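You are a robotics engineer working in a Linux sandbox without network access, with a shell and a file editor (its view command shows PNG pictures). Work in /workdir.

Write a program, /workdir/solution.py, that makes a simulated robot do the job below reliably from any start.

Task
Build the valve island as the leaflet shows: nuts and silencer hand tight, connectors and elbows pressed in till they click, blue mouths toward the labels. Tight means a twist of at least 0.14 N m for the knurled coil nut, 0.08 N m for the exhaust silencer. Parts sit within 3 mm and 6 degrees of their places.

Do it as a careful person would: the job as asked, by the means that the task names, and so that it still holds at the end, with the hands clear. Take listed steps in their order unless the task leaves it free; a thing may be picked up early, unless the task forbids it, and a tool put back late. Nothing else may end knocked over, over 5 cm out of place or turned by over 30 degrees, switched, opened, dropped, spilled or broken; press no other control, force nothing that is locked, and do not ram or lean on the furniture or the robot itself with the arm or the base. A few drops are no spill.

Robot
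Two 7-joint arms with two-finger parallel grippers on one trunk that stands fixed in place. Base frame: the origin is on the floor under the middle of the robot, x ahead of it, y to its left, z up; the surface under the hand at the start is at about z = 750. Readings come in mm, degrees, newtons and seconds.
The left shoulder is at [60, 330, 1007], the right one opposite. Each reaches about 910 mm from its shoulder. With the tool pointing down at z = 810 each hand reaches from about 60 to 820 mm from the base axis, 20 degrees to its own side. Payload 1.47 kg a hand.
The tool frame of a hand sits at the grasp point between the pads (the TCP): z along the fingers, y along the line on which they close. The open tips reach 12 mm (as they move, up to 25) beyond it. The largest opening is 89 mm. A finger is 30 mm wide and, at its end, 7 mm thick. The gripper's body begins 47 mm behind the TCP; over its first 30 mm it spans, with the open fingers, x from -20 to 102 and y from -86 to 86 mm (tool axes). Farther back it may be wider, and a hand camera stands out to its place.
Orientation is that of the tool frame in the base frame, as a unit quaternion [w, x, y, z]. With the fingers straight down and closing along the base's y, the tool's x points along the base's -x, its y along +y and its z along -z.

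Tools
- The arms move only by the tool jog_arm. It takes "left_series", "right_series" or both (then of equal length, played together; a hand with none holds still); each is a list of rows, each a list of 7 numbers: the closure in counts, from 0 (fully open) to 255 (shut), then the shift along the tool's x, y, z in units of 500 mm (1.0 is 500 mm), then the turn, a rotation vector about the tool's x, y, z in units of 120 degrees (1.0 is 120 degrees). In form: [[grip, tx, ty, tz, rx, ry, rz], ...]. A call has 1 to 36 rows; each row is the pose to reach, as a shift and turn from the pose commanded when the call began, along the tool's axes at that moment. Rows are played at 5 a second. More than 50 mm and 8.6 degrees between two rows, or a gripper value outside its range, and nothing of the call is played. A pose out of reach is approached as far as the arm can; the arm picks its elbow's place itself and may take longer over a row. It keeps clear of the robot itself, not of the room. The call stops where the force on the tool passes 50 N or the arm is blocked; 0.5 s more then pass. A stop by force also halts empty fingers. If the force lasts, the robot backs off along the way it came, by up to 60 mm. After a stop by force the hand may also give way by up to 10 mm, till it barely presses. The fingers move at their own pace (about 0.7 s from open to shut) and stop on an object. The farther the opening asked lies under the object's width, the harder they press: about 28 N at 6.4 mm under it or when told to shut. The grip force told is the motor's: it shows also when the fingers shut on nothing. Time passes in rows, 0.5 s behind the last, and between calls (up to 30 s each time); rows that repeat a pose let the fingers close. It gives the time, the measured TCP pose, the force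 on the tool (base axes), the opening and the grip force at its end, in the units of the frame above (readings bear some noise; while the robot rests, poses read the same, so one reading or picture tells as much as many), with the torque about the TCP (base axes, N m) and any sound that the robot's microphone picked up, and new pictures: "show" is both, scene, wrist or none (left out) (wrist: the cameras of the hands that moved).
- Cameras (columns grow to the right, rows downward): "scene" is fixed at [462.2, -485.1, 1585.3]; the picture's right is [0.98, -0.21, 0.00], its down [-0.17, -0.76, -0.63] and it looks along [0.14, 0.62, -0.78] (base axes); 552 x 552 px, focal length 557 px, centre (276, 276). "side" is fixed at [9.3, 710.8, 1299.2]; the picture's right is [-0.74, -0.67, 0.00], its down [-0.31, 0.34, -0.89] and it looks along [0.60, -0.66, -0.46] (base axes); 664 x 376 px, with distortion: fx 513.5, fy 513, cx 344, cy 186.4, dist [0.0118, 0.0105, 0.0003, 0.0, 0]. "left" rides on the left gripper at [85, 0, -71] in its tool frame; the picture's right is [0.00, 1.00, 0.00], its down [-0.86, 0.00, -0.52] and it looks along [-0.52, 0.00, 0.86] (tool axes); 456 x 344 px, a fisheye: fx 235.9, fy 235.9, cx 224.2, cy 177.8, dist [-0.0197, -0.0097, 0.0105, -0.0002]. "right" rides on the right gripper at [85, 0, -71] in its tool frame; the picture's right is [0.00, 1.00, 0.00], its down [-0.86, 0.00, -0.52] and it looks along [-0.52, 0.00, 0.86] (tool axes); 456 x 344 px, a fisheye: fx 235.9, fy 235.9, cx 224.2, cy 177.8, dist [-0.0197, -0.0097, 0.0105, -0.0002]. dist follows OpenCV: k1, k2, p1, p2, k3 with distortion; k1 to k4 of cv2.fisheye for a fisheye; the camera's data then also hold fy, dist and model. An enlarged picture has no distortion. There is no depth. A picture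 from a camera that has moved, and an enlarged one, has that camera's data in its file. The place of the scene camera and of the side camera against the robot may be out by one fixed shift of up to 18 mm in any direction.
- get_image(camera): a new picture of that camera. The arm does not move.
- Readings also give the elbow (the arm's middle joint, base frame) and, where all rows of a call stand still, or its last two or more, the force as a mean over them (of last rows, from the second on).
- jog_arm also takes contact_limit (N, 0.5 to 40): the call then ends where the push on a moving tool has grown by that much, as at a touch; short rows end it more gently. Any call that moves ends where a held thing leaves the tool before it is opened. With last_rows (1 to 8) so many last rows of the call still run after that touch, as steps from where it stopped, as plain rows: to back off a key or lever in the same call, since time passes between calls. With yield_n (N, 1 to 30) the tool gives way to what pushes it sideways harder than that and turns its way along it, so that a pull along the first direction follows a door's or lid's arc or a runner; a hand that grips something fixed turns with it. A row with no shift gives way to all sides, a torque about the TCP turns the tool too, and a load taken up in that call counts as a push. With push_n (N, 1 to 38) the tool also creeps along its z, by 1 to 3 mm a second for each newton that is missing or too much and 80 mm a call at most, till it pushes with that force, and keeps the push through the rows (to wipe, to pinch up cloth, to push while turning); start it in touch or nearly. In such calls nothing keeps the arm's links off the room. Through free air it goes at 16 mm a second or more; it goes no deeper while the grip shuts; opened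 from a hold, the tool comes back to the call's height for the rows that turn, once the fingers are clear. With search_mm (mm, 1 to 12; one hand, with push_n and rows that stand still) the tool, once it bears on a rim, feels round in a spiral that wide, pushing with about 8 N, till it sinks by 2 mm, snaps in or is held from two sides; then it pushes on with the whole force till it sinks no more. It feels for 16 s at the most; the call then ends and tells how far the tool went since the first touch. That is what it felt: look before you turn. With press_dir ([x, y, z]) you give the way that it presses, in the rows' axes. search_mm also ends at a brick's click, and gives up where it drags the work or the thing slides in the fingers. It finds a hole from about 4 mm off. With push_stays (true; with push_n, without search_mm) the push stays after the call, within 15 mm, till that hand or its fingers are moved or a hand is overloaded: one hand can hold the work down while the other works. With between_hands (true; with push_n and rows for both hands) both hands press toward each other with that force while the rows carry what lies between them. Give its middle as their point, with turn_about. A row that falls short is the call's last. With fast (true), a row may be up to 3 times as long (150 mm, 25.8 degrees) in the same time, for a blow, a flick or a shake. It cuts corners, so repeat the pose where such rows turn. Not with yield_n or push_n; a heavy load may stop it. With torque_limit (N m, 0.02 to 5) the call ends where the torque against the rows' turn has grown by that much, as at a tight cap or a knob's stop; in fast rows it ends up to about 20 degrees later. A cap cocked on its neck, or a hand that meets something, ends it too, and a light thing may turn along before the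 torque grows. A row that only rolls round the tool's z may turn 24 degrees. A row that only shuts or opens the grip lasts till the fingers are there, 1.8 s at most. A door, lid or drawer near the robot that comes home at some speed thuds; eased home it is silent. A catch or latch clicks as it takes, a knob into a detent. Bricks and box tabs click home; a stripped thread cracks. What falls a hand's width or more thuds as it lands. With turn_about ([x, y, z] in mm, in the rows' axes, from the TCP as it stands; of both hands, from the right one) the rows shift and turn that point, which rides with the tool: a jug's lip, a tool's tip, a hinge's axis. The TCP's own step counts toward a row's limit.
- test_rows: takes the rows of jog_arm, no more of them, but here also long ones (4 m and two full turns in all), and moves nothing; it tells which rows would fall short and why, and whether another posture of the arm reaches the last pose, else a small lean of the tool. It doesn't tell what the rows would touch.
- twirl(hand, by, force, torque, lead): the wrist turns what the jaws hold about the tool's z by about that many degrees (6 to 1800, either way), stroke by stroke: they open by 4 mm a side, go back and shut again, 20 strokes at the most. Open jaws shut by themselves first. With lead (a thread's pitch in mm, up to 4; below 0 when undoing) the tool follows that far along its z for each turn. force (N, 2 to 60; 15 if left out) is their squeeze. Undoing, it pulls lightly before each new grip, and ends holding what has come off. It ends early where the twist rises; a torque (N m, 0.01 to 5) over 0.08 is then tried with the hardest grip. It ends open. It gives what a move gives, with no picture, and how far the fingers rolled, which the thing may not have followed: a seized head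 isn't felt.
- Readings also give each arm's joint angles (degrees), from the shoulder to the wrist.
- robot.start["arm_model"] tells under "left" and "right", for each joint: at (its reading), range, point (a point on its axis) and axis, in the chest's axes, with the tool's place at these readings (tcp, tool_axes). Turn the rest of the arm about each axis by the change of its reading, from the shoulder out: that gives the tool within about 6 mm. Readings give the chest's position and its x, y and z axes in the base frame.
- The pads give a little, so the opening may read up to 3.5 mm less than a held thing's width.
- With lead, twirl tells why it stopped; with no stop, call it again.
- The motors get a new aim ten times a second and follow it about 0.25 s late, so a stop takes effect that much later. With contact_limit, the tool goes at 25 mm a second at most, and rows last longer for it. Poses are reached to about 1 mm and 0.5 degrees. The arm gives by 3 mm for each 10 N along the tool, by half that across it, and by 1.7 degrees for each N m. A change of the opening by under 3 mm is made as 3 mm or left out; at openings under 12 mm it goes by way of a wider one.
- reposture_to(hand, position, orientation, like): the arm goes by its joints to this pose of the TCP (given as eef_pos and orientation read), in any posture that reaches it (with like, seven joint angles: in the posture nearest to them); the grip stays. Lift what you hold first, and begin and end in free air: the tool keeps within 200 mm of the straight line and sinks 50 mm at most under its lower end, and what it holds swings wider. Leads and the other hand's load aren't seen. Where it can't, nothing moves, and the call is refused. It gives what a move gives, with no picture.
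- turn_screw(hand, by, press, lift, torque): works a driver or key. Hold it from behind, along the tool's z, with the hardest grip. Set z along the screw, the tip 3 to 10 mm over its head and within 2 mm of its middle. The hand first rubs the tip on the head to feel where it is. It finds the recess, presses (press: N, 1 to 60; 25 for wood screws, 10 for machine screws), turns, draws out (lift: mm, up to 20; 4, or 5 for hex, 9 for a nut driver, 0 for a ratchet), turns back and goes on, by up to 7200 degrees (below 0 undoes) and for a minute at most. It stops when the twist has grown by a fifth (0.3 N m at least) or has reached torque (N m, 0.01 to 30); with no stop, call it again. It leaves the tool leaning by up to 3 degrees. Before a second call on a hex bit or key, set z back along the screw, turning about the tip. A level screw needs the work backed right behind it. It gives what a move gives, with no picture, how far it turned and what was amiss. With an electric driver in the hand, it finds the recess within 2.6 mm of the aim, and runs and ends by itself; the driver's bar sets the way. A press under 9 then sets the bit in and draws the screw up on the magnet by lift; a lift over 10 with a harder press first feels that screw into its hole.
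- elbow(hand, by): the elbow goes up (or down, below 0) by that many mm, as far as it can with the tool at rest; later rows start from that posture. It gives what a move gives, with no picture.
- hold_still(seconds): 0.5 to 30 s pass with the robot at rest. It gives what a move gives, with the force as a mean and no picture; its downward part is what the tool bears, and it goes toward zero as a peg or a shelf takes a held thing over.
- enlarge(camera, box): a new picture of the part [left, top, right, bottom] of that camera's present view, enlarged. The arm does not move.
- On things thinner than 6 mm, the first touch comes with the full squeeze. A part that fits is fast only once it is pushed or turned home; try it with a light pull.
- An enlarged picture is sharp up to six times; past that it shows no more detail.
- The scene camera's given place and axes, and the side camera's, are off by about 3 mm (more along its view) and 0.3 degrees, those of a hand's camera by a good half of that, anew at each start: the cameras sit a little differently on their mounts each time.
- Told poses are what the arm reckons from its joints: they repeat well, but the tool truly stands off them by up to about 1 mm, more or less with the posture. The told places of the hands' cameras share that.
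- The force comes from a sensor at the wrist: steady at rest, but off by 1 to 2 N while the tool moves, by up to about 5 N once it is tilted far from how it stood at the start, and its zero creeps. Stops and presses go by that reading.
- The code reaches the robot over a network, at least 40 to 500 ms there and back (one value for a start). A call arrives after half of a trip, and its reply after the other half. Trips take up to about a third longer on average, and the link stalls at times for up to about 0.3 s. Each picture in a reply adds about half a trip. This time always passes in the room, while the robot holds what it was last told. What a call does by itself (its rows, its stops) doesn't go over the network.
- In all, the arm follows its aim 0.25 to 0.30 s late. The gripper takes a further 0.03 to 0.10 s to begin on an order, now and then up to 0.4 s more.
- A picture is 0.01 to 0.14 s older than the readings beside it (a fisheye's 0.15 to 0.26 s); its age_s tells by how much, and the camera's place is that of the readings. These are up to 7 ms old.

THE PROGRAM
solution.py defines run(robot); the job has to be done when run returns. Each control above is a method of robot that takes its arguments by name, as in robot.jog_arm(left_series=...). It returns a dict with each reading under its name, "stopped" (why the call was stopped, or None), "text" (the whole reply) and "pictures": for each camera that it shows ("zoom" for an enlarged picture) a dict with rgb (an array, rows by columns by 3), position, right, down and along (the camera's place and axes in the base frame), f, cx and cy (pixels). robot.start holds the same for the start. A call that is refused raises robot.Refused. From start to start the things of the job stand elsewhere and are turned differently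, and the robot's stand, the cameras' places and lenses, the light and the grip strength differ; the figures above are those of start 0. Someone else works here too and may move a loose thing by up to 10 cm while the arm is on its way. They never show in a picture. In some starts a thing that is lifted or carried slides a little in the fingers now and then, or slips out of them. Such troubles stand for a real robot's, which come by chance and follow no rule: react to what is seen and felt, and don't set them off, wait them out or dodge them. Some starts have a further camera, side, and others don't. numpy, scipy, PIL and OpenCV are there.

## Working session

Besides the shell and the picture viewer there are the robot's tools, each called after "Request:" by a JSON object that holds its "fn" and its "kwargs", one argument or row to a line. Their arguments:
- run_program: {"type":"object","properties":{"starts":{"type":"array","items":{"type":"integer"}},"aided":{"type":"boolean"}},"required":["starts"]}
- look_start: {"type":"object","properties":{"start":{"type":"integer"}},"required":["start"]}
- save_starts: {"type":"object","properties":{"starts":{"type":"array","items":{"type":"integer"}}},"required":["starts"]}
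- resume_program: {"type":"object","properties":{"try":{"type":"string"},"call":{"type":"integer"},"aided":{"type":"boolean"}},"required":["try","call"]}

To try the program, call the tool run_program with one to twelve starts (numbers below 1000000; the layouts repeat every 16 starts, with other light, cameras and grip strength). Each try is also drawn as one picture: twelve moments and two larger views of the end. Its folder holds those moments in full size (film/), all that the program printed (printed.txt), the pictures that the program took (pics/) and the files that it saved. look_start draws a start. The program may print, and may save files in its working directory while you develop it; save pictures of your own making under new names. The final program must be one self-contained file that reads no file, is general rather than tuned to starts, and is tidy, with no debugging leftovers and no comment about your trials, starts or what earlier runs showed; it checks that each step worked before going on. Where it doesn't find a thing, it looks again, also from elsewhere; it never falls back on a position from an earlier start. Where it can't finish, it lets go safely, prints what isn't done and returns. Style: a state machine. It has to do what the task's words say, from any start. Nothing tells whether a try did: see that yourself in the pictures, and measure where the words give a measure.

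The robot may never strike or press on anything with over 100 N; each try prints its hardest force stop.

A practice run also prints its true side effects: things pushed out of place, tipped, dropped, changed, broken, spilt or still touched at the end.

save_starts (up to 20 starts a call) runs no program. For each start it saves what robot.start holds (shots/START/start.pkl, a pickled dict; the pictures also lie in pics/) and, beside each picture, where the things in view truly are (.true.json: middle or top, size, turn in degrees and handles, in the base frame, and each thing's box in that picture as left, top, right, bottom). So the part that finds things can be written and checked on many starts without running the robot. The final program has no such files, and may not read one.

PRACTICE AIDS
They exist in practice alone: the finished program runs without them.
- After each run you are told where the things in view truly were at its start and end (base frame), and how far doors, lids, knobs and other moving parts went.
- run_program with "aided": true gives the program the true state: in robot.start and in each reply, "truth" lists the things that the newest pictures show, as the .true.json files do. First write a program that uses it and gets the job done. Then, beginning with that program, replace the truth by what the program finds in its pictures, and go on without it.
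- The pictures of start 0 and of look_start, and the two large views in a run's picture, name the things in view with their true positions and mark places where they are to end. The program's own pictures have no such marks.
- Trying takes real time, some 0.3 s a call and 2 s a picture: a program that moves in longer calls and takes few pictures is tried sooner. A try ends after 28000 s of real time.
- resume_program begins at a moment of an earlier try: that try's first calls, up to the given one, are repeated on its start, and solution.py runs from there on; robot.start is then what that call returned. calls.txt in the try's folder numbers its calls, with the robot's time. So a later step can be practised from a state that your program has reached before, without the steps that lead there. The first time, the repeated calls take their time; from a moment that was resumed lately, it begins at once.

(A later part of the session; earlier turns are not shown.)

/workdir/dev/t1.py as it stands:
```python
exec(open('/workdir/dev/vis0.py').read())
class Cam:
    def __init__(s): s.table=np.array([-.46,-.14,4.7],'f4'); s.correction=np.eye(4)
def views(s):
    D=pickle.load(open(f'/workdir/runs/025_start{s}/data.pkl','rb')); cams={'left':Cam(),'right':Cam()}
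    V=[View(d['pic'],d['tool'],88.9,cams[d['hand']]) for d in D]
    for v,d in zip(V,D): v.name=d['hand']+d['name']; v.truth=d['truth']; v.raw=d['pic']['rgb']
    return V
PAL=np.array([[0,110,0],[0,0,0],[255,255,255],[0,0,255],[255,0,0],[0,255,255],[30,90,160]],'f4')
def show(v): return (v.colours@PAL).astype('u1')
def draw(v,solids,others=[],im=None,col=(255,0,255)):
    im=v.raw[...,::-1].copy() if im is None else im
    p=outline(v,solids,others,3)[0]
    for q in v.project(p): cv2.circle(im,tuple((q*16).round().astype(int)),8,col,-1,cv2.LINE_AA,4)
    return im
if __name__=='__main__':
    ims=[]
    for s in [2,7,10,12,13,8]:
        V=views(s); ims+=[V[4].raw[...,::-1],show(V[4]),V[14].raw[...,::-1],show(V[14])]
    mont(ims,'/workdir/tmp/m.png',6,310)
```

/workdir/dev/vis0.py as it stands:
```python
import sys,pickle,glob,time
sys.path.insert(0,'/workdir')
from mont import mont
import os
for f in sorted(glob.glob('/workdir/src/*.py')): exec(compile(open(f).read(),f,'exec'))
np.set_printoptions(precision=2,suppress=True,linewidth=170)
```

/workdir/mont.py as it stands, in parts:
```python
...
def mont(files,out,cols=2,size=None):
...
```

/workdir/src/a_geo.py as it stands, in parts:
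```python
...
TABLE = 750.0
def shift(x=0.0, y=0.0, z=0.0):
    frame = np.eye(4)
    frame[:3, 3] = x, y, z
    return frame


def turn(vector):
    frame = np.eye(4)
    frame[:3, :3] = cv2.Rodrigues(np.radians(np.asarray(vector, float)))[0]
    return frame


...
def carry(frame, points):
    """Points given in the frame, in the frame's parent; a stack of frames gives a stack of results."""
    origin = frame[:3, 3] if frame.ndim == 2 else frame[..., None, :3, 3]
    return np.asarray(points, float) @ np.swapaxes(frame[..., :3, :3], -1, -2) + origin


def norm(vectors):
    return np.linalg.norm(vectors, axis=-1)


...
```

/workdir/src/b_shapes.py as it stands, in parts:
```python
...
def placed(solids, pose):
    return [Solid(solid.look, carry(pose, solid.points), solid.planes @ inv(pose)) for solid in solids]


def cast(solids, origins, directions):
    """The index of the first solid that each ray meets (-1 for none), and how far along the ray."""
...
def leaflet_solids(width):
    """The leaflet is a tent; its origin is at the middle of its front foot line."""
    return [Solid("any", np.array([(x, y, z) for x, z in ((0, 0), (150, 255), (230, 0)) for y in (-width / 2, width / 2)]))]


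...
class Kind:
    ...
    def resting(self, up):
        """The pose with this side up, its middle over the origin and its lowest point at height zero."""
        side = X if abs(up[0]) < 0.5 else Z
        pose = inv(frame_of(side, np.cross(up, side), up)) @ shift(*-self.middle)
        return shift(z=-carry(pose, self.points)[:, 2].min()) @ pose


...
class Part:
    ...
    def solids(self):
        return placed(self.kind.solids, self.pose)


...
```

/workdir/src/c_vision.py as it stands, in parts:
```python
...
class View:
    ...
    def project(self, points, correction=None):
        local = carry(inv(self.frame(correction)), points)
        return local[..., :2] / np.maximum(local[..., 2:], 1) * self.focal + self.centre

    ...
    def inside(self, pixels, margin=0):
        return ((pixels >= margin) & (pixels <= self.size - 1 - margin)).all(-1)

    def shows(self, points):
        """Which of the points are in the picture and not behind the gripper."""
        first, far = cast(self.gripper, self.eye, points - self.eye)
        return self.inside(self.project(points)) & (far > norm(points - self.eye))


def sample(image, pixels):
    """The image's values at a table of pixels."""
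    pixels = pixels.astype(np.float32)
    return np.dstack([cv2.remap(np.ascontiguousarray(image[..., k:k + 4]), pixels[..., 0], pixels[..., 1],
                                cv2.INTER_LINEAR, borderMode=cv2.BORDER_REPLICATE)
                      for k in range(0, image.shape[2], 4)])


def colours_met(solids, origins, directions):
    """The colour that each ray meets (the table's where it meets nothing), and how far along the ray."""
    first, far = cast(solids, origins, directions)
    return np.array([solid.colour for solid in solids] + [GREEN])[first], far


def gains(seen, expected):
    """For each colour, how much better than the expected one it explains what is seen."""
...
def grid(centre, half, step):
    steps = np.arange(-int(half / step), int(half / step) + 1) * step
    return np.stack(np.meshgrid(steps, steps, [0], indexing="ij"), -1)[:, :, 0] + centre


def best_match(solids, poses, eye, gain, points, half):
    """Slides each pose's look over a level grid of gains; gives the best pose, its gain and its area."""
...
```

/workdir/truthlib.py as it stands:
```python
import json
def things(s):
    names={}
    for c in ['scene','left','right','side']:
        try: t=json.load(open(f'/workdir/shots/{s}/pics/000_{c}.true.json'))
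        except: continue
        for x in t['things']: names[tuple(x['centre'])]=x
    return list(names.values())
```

View /workdir/tmp/m.png

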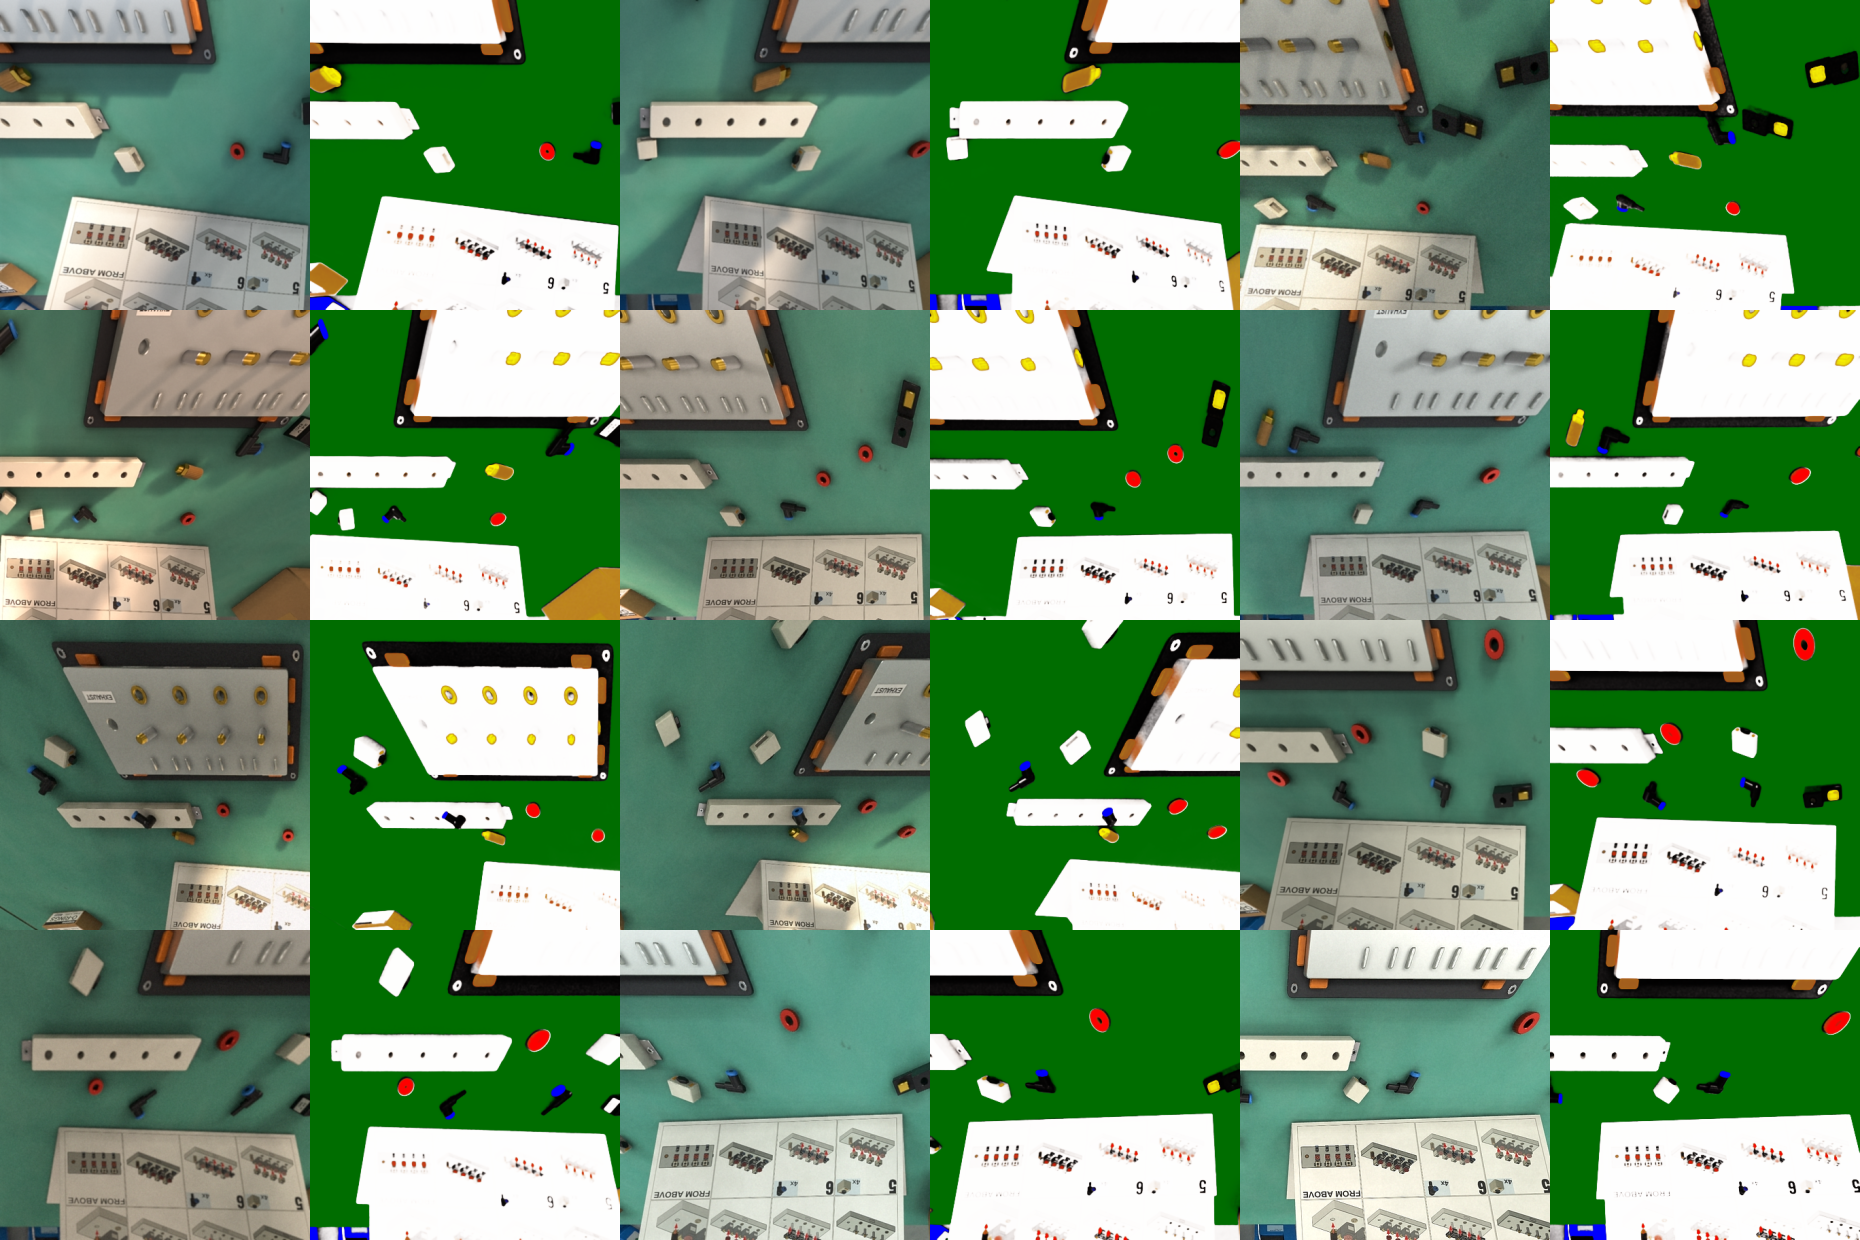

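```bash
cd /workdir; cat > src/d_world.py <<'E'


# ------------------------------------------------------------------------------------------ the work place

CELL = 2.0
CORNER = np.array([100.0, -700.0])
CELLS = np.stack(np.meshgrid(np.arange(100, 1100, CELL), np.arange(-700, 700, CELL), [TABLE], indexing="ij"), -1)[:, :, 0]
LEVEL = (2.0, 2.0, 0, 0, 0, 6.0)
HOLE_FLOOR = {ELBOW: TABLE + 6, SILENCER: TABLE + 14.7}


def cells_of(points):
    cells = np.rint((points[..., :2] - CORNER) / CELL).astype(int)
    return np.clip(cells[..., 0], 0, CELLS.shape[0] - 1), np.clip(cells[..., 1], 0, CELLS.shape[1] - 1)


def round_brush(radius):
    return cv2.getStructuringElement(cv2.MORPH_ELLIPSE, (2 * round(radius) + 1,) * 2)


def raise_over(heights, solids):
    """Raises a height map to the tops of the solids."""
    for solid in solids:
        (left, near), (right, far) = np.transpose(cells_of(np.array([solid.points.min(0), solid.points.max(0)])))
        patch = heights[left:right + 1, near:far + 1]
        above = CELLS[left:right + 1, near:far + 1].reshape(-1, 3) + 1000 * Z
        drop = cast([solid], above, np.tile(-Z, (len(above), 1)))[1]
        np.maximum(patch, (TABLE + 1000 - drop).reshape(patch.shape), out=patch, casting="unsafe")
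    return heights


def yaws(period, step):
    return [turn(angle * Z) for angle in np.arange(0, max(period, 1), step)]


class World:
    """What is known of the table: the fixed things, the loose parts and the fitted ones."""

    def __init__(self):
        self.manifold = self.fixture = self.strip = None
        self.leaflet, self.loose, self.fitted = [], [], []
        self.tall = self.table = self.ground = None

    def fixed_solids(self):
        return placed(MANIFOLD, self.manifold) + self.surroundings() + [s for part in self.fitted for s in part.solids]

    def surroundings(self):
        return placed(FIXTURE, self.fixture) + placed(STRIP, self.strip) + self.leaflet

    def loose_solids(self, without=None):
        return [solid for part in self.loose if part is not without for solid in part.solids]

    def heights(self, without=None):
        return raise_over(self.ground.copy(), [s for part in self.fitted for s in part.solids] + self.loose_solids(without))

    def map_out(self, views):
        """Finds the manifold, the strip, the leaflet and the table's edges; tells whether they were all there."""
        total, weights = np.zeros((*CELLS.shape[:2], ANY), np.float32), np.zeros(CELLS.shape[:2], np.float32)
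        for view in views:
            pixels = view.project(CELLS)
            weight = np.clip(np.minimum(pixels, view.size - pixels).min(2), 0, None) ** 3
            total += sample(view.colours, pixels) * weight[..., None]
            weights += weight
        seen = total / (weights[..., None] + 1e-9)
        bulky = cv2.morphologyEx(np.uint8(seen[..., GREEN] < 0.5), cv2.MORPH_OPEN, round_brush(30 / CELL))
        self.fixture = self.manifold = self.locate(MANIFOLD + FIXTURE, PLATE_TOP, 360, seen, weights == 0, views)
        if self.manifold is None:
            return False
        level = np.full(CELLS.shape[:2], TABLE, np.float32)
        covered = cv2.dilate(np.uint8(raise_over(level.copy(), placed(FIXTURE, self.fixture)) > TABLE), round_brush(3))
        self.strip = self.locate(STRIP, STRIP_TOP, 180, seen, (bulky | covered) > 0, views)
        if self.strip is None:
            return False
        near_fixture = cv2.dilate(covered, round_brush(50 / CELL)) > 0
        bulky[near_fixture] = 0
        self.table = bulky == 0
        self.find_leaflet(bulky & (seen[..., WHITE] > 0.5) & (CELLS[..., 0] > self.manifold[0, 3]))
        behind_front_edge = np.cumsum(self.table, axis=0) > 0
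        sloped = cv2.dilate(np.uint8(raise_over(level.copy(), self.leaflet) > TABLE), round_brush(4)) > 0
        level[(bulky > 0) & (weights > 0) & behind_front_edge & ~sloped & (seen[..., WHITE] < 0.5)] = TABLE + 220
        self.ground = raise_over(level, placed(MANIFOLD, self.manifold) + self.surroundings())
        return True

    @staticmethod
    def locate(solids, top, period, seen, hidden, views):
        """The pose of a fixed thing: roughly from the map of colours, then from its edges in the pictures."""
        gain = gains(seen, np.where(hidden, ANY, GREEN))[::2, ::2]
        points = CELLS[::2, ::2]
        centre = points[len(points) // 2, points.shape[1] // 2]
        corners = np.concatenate([solid.points for solid in solids])
        middle = (corners.min(0) + corners.max(0)) / 2 * (1, 1, 0)
        poses = [shift(*centre[:2], top) @ yaw @ shift(*-middle) for yaw in yaws(period, 5)]
        pose, score, area = best_match(solids, poses, centre + 1e4 * Z, gain, points, norm(corners - middle).max())
        near = [view for view in views if view.inside(view.project(carry(pose, middle)), -60)]
        if score < 0.4 * area or not near:
            return None
        pose, support = fit(solids, pose, near, [], (8, 8, 0, 0, 0, 4), shift(*carry(pose, middle)), (14, 10, 6, 4, 2.5))
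        return pose if support > 0.2 else None

    def find_leaflet(self, white):
        count, labels, stats, _ = cv2.connectedComponentsWithStats(np.uint8(white))
        if count < 2 or stats[1:, cv2.CC_STAT_AREA].max() * CELL ** 2 < 8000:
            return
        sheet = labels == 1 + stats[1:, cv2.CC_STAT_AREA].argmax()
        columns = np.flatnonzero(sheet.any(0))
        front = CELLS[sheet.argmax(0)[columns], columns]
        lines = []
        for yaw in np.arange(-45, 45, 0.5):
            ahead, across = carry(turn(-yaw * Z), front)[:, :2].T
            on_line = abs(ahead - np.percentile(ahead, 25)) < 4
            lines.append((on_line.sum(), yaw, ahead[on_line].mean(), across[on_line].min(), across[on_line].max()))
        _, yaw, ahead, right, left = max(lines)
        self.leaflet = placed(leaflet_solids(left - right + 70), turn(yaw * Z) @ shift(ahead - 4, (left + right) / 2, TABLE))

    def chart(self, view, centre, half, step, known):
        """A level grid of points with the gains that the picture gives there against the known things."""
        points = grid(centre, half, step)
        rays = points.reshape(-1, 3) - view.eye
        expected, far = colours_met(known + view.gripper, view.eye, rays)
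        in_front = far < norm(rays) * (1 - 10 / (view.eye[2] - centre[2]))
        pixels = view.project(points)
        expected = np.where(in_front | ~view.inside(pixels).ravel(), ANY, expected).reshape(pixels.shape[:2])
        return points, gains(sample(view.colours, pixels), expected)

    def support(self, view, part):
        """How well the picture bears the part out (about 1 at best), and the share of it that is in sight."""
        known = self.fixed_solids() + self.loose_solids(part)
        points, gain = self.chart(view, part.middle, part.kind.radius * 1.3, 1.5, known)
        look = colours_met(part.solids, view.eye, points.reshape(-1, 3) - view.eye)[0]
        values = gain.reshape(len(look), -1)[np.arange(len(look)), look][np.isin(look, part.kind.colours)]
        in_sight = values != 0
        return (values[in_sight].mean(), in_sight.mean()) if in_sight.any() else (0.0, 0.0)

    def floors(self, kind, view, pixel):
        """The heights on which a part seen at this pixel may rest, each with the sides that may be up."""
        ray = view.rays(pixel[None])[0]
        for floor in (TABLE, STRIP_TOP, PLATE_TOP):
            spot = view.eye + ray * (floor + 10 - view.eye[2]) / ray[2]
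            if floor == TABLE or (abs(self.ground[cells_of(grid(spot, 24, 4))] - floor) < 1).any():
                yield floor, kind.rests, spot
                if floor == STRIP_TOP and kind in HOLE_FLOOR:
                    yield HOLE_FLOOR[kind], [Z], spot

    def holes(self, kind):
        return [carry(self.strip, x * X) for x in STRIP_HOLES[kind.name]]

    def in_hole(self, part):
        return (part.kind in HOLE_FLOOR and part.pose[2, 2] > 0.9
                and min(norm((hole - part.pose[:3, 3])[:2]) for hole in self.holes(part.kind)) < 5)

    def may_rest(self, part, floor):
        if floor in HOLE_FLOOR.values():
            return self.in_hole(part)
        under = self.ground[cells_of(grid(part.middle, 4, 2))]
        return abs(under - floor).min() < 7 and self.table[cells_of(part.middle)]

    def identify(self, view, pixel, kinds, known, reach=20):
        """The part that best explains what is seen round the pixel, or None."""
        best, most = None, 0
        for kind in kinds:
            half, step = kind.radius * 1.25, kind.radius / 15
            for floor, rests, spot in self.floors(kind, view, pixel):
                points, gain = self.chart(view, spot, half + reach, step, known)
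                poses = [shift(*spot[:2], floor) @ yaw @ kind.resting(up) for up in rests
                         for yaw in yaws(kind.period if abs(up[2]) else 360, 12)]
                pose, score, area = best_match(kind.solids, poses, view.eye, gain, points, half)
                if score > max(most, 0.4 * area) and self.may_rest(Part(kind, pose), floor):
                    best, most = Part(kind, pose), score
        if best:
            best.pose = fit(best.kind.solids, best.pose, [view], known, LEVEL, shift(*best.middle))[0]
        return best

    def update(self, view):
        """Drops the loose parts that the picture doesn't bear out, and adds those that it shows."""
        for part in [part for part in self.loose if view.inside(view.project(part.middle))]:
            support, in_sight = self.support(view, part)
            if in_sight > 0.6 and support < 0.3:
                self.loose.remove(part)
        pixels = np.stack(np.meshgrid(*(np.arange(1.0, size, 3) for size in view.size)), -1)
        rays = view.rays(pixels.reshape(-1, 2))
        seen = sample(view.colours, pixels)
        spots = view.eye + rays * ((TABLE + 10 - view.eye[2]) / np.minimum(rays[:, 2:], -0.05))
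        spots = spots.reshape(*pixels.shape[:2], 3)
        area = abs(np.cross(*np.gradient(spots, axis=(0, 1)))[..., 2])
        known = self.fixed_solids() + self.loose_solids()
        expected = colours_met(known + view.gripper, view.eye, rays)[0].reshape(area.shape)
        odd = np.uint8((gains(seen, expected).max(2) > 0.5) & self.table[cells_of(spots)] & (area < 60))
        brush = round_brush(max(1, 2.2 / np.sqrt(np.median(area))))
        for _ in range(24):
            odd = cv2.morphologyEx(odd, cv2.MORPH_OPEN, brush)
            if not odd.any():
                break
            peak = np.unravel_index(cv2.distanceTransform(odd, cv2.DIST_L2, 3).argmax(), odd.shape)
            labels = cv2.connectedComponents(odd)[1]
            blob = (labels == labels[peak]) & (norm(spots - spots[peak]) < 35)
            amount = (seen * area[..., None])[blob].sum(0)
            kinds = [kind for kind in KINDS if amount[kind.colours].sum() > max(70, 0.5 * amount.sum())]
            whole = view.inside(pixels[blob], 4).all()
            part = self.identify(view, pixels[blob].mean(0), kinds, known) if whole else None
            if part:
                self.loose = [other for other in self.loose if norm(other.middle - part.middle) > 14] + [part]
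                known = self.fixed_solids() + self.loose_solids()
                blob = (cast(part.solids, view.eye, rays)[0] >= 0).reshape(odd.shape)
                blob[peak] = True
            odd[blob] = 0
E
cat > dev/t2.py <<'E'
exec(open('/workdir/dev/t1.py').read().split("if __name__")[0])
from truthlib import things
def plan_picture(w):
    H=w.heights(); im=cv2.applyColorMap(np.uint8(np.clip(np.sqrt(H-TABLE)*24,0,255)),cv2.COLORMAP_TURBO); im[~w.table]//=2
    return np.ascontiguousarray(im[::-1,::-1])
def compare(w,truth):
    out=[];used=set()
    for t in truth:
        k=[k for k in KINDS if k.name==t['name'].split()[-1]][0]; c=[p for p in w.loose if p.kind is k]
        if not c: out.append(f'MISS {k.name}'); continue
        p=min(c,key=lambda p:norm(p.middle-t['centre'])); d=norm(p.middle-t['centre']); used.add(p)
        if d>4: out.append(f'{k.name} {t["centre"]} off {d:.0f} up {p.pose[2,:3].round()}')
    return out+[f'extra {p.kind.name} {p.middle.round()} up {p.pose[2,:3].round()}' for p in w.loose if p not in used]
if __name__=='__main__':
    ims=[]
    for s in map(int,sys.argv[1:]):
        V=views(s); S=[v for v in V if 's' in v.name[-3:]]; w=World(); t0=time.time()
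        ok=w.map_out(S); t1=time.time()
        if not ok: print(s,'map failed',w.manifold,w.strip); continue
        for v in S: w.update(v)
        yw=lambda T:np.degrees(np.arctan2(T[1,0],T[0,0])).round(1)
        print(s,'%.1f %.1f'%(t1-t0,time.time()-t1),w.manifold[:2,3],yw(w.manifold),w.strip[:2,3],yw(w.strip),len(w.loose),compare(w,things(s)))
        ims.append(plan_picture(w)); pickle.dump((w.manifold,w.strip,[(p.kind.name,p.pose) for p in w.loose]),open(f'/workdir/tmp/w{s}.pkl','wb'))
    mont(ims,'/workdir/tmp/m.png',4,470)
E
python3 dev/t2.py 0 2 4 5 7 8 9 10 11 12 13 14
```

```text
0 2.7 22.3 [614.59 212.22] -89.9 [ 734.28 -112.73] 92.5 21 ['coil [671.0, 461.0, 765.0] off 6 up [0. 0. 1.]', 'coil [722.0, 268.0, 765.0] off 5 up [0. 0. 1.]', 'coil [732.0, 150.0, 765.0] off 5 up [0. 0. 1.]', 'nut [708.0, 362.0, 756.0] off 6 up [1. 0. 0.]', 'nut [571.0, 400.0, 756.0] off 6 up [1. 0. 0.]', 'nut [775.0, 356.0, 756.0] off 5 up [1. 0. 0.]', 'connector [808.0, -161.0, 761.0] off 7 up [1. 0. 0.]', 'connector [588.0, -63.0, 761.0] off 4 up [0. 1. 0.]', 'elbow [803.0, 131.0, 757.0] off 5 up [1. 0. 0.]', 'extra silencer [655. -33. 758.] up [1. 0. 0.]', 'extra connector [1021. -693.  761.] up [1. 0. 0.]', 'extra connector [1026. -661.  761.] up [1. 0. 0.]', 'extra connector [1022. -724.  764.] up [0. 1. 0.]', 'extra silencer [1060. -661.  758.] up [1. 0. 0.]']
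2 2.5 25.4 [512.25 111.5 ] -90.1 [ 629.36 -211.17] 89.8 31 ['nut [396.0, 174.0, 756.0] off 11 up [1. 0. 0.]', 'nut [364.0, 52.0, 756.0] off 5 up [1. 0. 0.]', 'nut [470.0, -141.0, 756.0] off 5 up [1. 0. 0.]', 'nut [666.0, 169.0, 756.0] off 5 up [1. 0. 0.]', 'connector [678.0, 2.0, 761.0] off 6 up [ 0.  0. -1.]', 'extra silencer [590. -86. 758.] up [1. 0. 0.]', 'extra silencer [883. 804. 758.] up [1. 0. 0.]', 'extra silencer [863. 767. 758.] up [1. 0. 0.]', 'extra silencer [901. 752. 758.] up [1. 0. 0.]', 'extra silencer [860. 732. 758.] up [1. 0. 0.]', 'extra silencer [844. 811. 758.] up [1. 0. 0.]', 'extra silencer [ 972. -772.  758.] up [1. 0. 0.]', 'extra connector [ 989. -825.  761.] up [1. 0. 0.]', 'extra connector [ 915. -768.  761.] up [1. 0. 0.]', 'extra connector [ 915. -817.  761.] up [1. 0. 0.]', 'extra connector [ 963. -871.  761.] up [1. 0. 0.]', 'extra silencer [ 943. -747.  758.] up [1. 0. 0.]', 'extra silencer [1006. -795.  758.] up [1. 0. 0.]', 'extra connector [ 965. -846.  764.] up [0. 1. 0.]', 'extra silencer [ 951. -786.  758.] up [1. 0. 0.]']
4 2.7 25.1 [512.67 159.11] -90.0 [ 630.43 -161.39] 90.0 25 ['nut [625.0, 187.0, 756.0] off 5 up [1. 0. 0.]', 'nut [688.0, -96.0, 756.0] off 5 up [1. 0. 0.]', 'nut [584.0, -76.0, 756.0] off 5 up [1. 0. 0.]', 'nut [646.0, 136.0, 756.0] off 5 up [1. 0. 0.]', 'extra silencer [ 521. -172.  758.] up [1. 0. 0.]', 'extra connector [ 980. -760.  761.] up [1. 0. 0.]', 'extra connector [ 918. -772.  761.] up [1. 0. 0.]', 'extra connector [ 918. -724.  761.] up [1. 0. 0.]', 'extra connector [ 964. -821.  761.] up [1. 0. 0.]', 'extra silencer [ 962. -722.  758.] up [1. 0. 0.]', 'extra connector [ 967. -790.  761.] up [1. 0. 0.]', 'extra connector [1022. -756.  761.] up [1. 0. 0.]', 'extra silencer [ 943. -698.  758.] up [1.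 0. 0.]']
5 2.7 22.5 [512.84 110.69] -90.0 [ 630.5  -212.85] 89.8 30 ['nut [404.0, 68.0, 756.0] off 9 up [1. 0. 0.]', 'nut [513.0, -164.0, 756.0] off 6 up [1. 0. 0.]', 'nut [538.0, 331.0, 756.0] off 5 up [1. 0. 0.]', 'nut [367.0, 268.0, 756.0] off 5 up [1. 0. 0.]', 'extra silencer [ 583. -154.  758.] up [1. 0. 0.]', 'extra silencer [885. 815. 758.] up [1. 0. 0.]', 'extra silencer [879. 770. 758.] up [1. 0. 0.]', 'extra silencer [868. 741. 758.] up [1. 0. 0.]', 'extra silencer [846. 795. 758.] up [1. 0. 0.]', 'extra silencer [891. 793. 758.] up [1. 0. 0.]', 'extra silencer [ 972. -791.  758.] up [1. 0. 0.]', 'extra connector [ 992. -834.  761.] up [1. 0. 0.]', 'extra connector [ 916. -803.  761.] up [1. 0. 0.]', 'extra connector [ 926. -771.  761.] up [1. 0. 0.]', 'extra connector [ 966. -880.  761.] up [1. 0. 0.]', 'extra silencer [ 960. -761.  758.] up [1. 0. 0.]', 'extra connector [ 919. -840.  764.] up [0. 1. 0.]', 'extra connector [ 969. -852.  764.] up [0. 1. 0.]']
7 3.0 21.0 [561.42  63.23] -90.1 [ 679.2  -259.45] 89.7 43 ['nut [430.0, -14.0, 756.0] off 6 up [1. 0. 0.]', 'nut [758.0, 54.0, 756.0] off 6 up [1. 0. 0.]', 'nut [535.0, 281.0, 756.0] off 5 up [1. 0. 0.]', 'nut [606.0, 345.0, 756.0] off 6 up [1. 0. 0.]', 'extra silencer [678.  12. 758.] up [1. 0. 0.]', 'extra silencer [935. 798. 758.] up [1. 0. 0.]', 'extra silencer [933. 831. 758.] up [1. 0. 0.]', 'extra silencer [929. 735. 758.] up [1. 0. 0.]', 'extra silencer [973. 722. 758.] up [1. 0. 0.]', 'extra silencer [949. 762. 758.] up [1. 0. 0.]', 'extra silencer [911. 708. 758.] up [1. 0. 0.]', 'extra silencer [903. 770. 758.] up [1. 0. 0.]', 'extra silencer [906. 854. 758.] up [1. 0. 0.]', 'extra silencer [991. 870. 758.] up [1. 0. 0.]', 'extra silencer [897. 811. 758.] up [1. 0. 0.]', 'extra silencer [952.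 693. 758.] up [1. 0. 0.]', 'extra silencer [986. 812. 758.] up [1. 0. 0.]', 'extra silencer [911. 680. 758.] up [1. 0. 0.]', 'extra silencer [951. 860. 758.] up [1. 0. 0.]', 'extra silencer [905. 890. 758.] up [1. 0. 0.]', 'extra silencer [993. 909. 758.] up [1. 0. 0.]', 'extra silencer [993. 764. 758.] up [1. 0. 0.]', 'extra silencer [1021. -829.  758.] up [1. 0. 0.]', 'extra connector [ 967. -843.  761.] up [1. 0. 0.]', 'extra connector [ 977. -813.  761.] up [1. 0. 0.]', 'extra connector [1022. -931.  761.] up [1. 0. 0.]', 'extra connector [1052. -886.  761.] up [1. 0. 0.]', 'extra connector [ 969. -881.  764.] up [0. 1. 0.]', 'extra connector [1029. -906.  764.] up [0. 1. 0.]', 'extra silencer [ 999. -801.  758.] up [1. 0. 0.]', 'extra silencer [1054. -850.  758.] up [1. 0. 0.]']
8 2.6 27.6 [513.72  13.85] -90.0 [ 633.5  -310.47] 90.3 23 ['nut [431.0, 85.0, 756.0] off 11 up [1. 0. 0.]', 'nut [373.0, -101.0, 756.0] off 6 up [1. 0. 0.]', 'nut [598.0, 94.0, 756.0] off 11 up [1. 0. 0.]', 'nut [367.0, 58.0, 756.0] off 12 up [1. 0. 0.]', 'connector [528.0, -446.0, 761.0] off 9 up [ 0.  0. -1.]', 'extra silencer [ 622. -387.  758.] up [1. 0. 0.]', 'extra silencer [ 972. -884.  758.] up [1. 0. 0.]', 'extra connector [ 917. -870.  761.] up [1. 0. 0.]', 'extra silencer [ 951. -853.  758.] up [1. 0. 0.]', 'extra connector [ 968. -932.  761.] up [1. 0. 0.]', 'extra connector [1002. -920.  761.] up [1. 0. 0.]', 'extra silencer [ 991. -874.  770.] up [ 0.  0. -1.]']
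9 2.9 20.4 [563.29  12.16] -90.0 [ 681.54 -308.67] 90.1 25 ['nut [558.0, -294.0, 756.0] off 5 up [1. 0. 0.]', 'nut [428.0, -239.0, 756.0] off 6 up [1. 0. 0.]', 'nut [738.0, -55.0, 756.0] off 5 up [1. 0. 0.]', 'nut [677.0, 153.0, 756.0] off 5 up [1. 0. 0.]', 'connector [621.0, -265.0, 761.0] off 5 up [ 0.  0. -1.]', 'connector [424.0, -4.0, 761.0] off 6 up [ 0.  0. -1.]', 'extra silencer [ 718. -369.  758.] up [1. 0. 0.]', 'extra silencer [1028. -887.  758.] up [1. 0. 0.]', 'extra connector [ 974. -896.  761.] up [1. 0. 0.]', 'extra connector [ 979. -859.  761.] up [1. 0. 0.]', 'extra connector [1025. -986.  761.] up [1. 0. 0.]', 'extra connector [1051. -931.  761.] up [1. 0. 0.]', 'extra silencer [1014. -856.  758.] up [1. 0. 0.]', 'extra connector [ 968. -924.  764.] up [0. 1. 0.]', 'extra connector [1023. -950.  764.] up [0. 1. 0.]']
10 2.7 21.4 [564.11  62.74] -90.7 [ 678.81 -259.46] 88.4 24 ['nut [435.0, 64.0, 756.0] off 9 up [1. 0. 0.]', 'nut [455.0, -44.0, 756.0] off 7 up [1. 0. 0.]', 'nut [652.0, 183.0, 756.0] off 10 up [1. 0. 0.]', 'nut [687.0, 112.0, 756.0] off 9 up [1. 0. 0.]', 'elbow [743.0, 44.0, 757.0] off 4 up [1. 0. 0.]', 'extra silencer [ 629. -235.  758.] up [1. 0. 0.]', 'extra connector [1030. -839.  761.] up [1. 0. 0.]', 'extra connector [ 967. -815.  761.] up [1. 0. 0.]', 'extra connector [ 963. -860.  761.] up [1. 0. 0.]', 'extra connector [1014. -915.  761.] up [1. 0. 0.]', 'extra silencer [1004. -805.  758.] up [1. 0. 0.]', 'extra connector [1018. -884.  761.] up [1. 0. 0.]', 'extra silencer [1045. -833.  758.] up [1. 0. 0.]']
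11 2.6 19.0 [614.01  10.06] -90.0 [ 731.98 -312.08] 90.0 21 ['nut [545.0, 83.0, 756.0] off 5 up [1. 0. 0.]', 'nut [643.0, 284.0, 756.0] off 5 up [1. 0. 0.]', 'nut [759.0, -71.0, 756.0] off 5 up [1. 0. 0.]', 'nut [575.0, 173.0, 756.0] off 5 up [1. 0. 0.]', 'connector [476.0, -95.0, 761.0] off 8 up [1. 0. 0.]', 'extra silencer [ 798. -250.  758.] up [1. 0. 0.]', 'extra connector [1018. -905.  761.] up [1. 0. 0.]', 'extra connector [1025. -870.  761.] up [1. 0. 0.]', 'extra connector [1019. -934.  764.] up [0. 1. 0.]', 'extra silencer [1059. -859.  758.] up [1. 0. 0.]']
12 2.5 21.4 [614.97 211.42] -90.3 [ 731.75 -111.46] 89.9 21 ['nut [721.0, 135.0, 756.0] off 5 up [1. 0. 0.]', 'nut [511.0, -21.0, 756.0] off 5 up [1. 0. 0.]', 'nut [769.0, 245.0, 756.0] off 5 up [1. 0. 0.]', 'nut [736.0, 335.0, 756.0] off 5 up [1. 0. 0.]', 'extra silencer [777.  47. 758.] up [1. 0. 0.]', 'extra connector [1016. -702.  761.] up [1. 0. 0.]', 'extra connector [1018. -669.  761.] up [1. 0. 0.]', 'extra connector [1016. -730.  764.] up [0. 1. 0.]', 'extra silencer [1056. -655.  758.] up [1. 0. 0.]']
13 2.6 31.0 [515.64 112.49] -90.2 [ 632.48 -207.68] 89.9 33 ['nut [561.0, -308.0, 756.0] off 7 up [1. 0. 0.]', 'nut [542.0, 206.0, 756.0] off 6 up [1. 0. 0.]', 'nut [671.0, -136.0, 756.0] off 6 up [1. 0. 0.]', 'nut [617.0, 22.0, 756.0] off 5 up [1. 0. 0.]', 'extra silencer [ 435. -148.  758.] up [1. 0. 0.]', 'extra silencer [866. 768. 758.] up [1. 0. 0.]', 'extra silencer [864. 737. 758.] up [1. 0. 0.]', 'extra silencer [911. 754. 758.] up [1. 0. 0.]', 'extra silencer [902. 726. 758.] up [1. 0. 0.]', 'extra silencer [860. 799. 758.] up [1. 0. 0.]', 'extra silencer [907. 806. 758.] up [1. 0. 0.]', 'extra connector [ 995. -818.  761.] up [1. 0. 0.]', 'extra connector [ 924. -773.  761.] up [1. 0. 0.]',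 'extra silencer [ 972. -781.  758.] up [1. 0. 0.]', 'extra connector [ 923. -823.  761.] up [1. 0. 0.]', 'extra connector [ 974. -879.  761.] up [1. 0. 0.]', 'extra connector [ 978. -847.  761.] up [1. 0. 0.]', 'extra connector [1037. -787.  764.] up [ 0.  0. -1.]', 'extra silencer [ 954. -754.  758.] up [1. 0. 0.]', 'extra connector [1026. -834.  761.] up [1. 0. 0.]', 'extra silencer [ 999. -778.  770.] up [ 0.  0. -1.]']
14 2.5 20.8 [511.74  62.15] -89.9 [ 631.28 -259.9 ] 90.4 26 ['nut [561.0, 326.0, 756.0] off 5 up [1. 0. 0.]', 'nut [371.0, 146.0, 756.0] off 5 up [1. 0. 0.]', 'nut [675.0, 99.0, 756.0] off 5 up [1. 0. 0.]', 'nut [637.0, 21.0, 756.0] off 6 up [1. 0. 0.]', 'extra silencer [ 634. -316.  758.] up [1. 0. 0.]', 'extra silencer [ 976. -844.  758.] up [1. 0. 0.]', 'extra connector [ 971. -932.  761.] up [1. 0. 0.]', 'extra connector [ 924. -848.  761.] up [1. 0. 0.]', 'extra connector [ 997. -888.  761.] up [1. 0. 0.]', 'extra connector [ 933. -814.  761.] up [1. 0. 0.]', 'extra silencer [ 967. -812.  758.] up [1. 0. 0.]', 'extra connector [ 922. -884.  764.] up [0. 1. 0.]', 'extra connector [1025. -872.  761.] up [1. 0. 0.]', 'extra connector [ 973. -908.  764.] up [0. 1. 0.]']
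```

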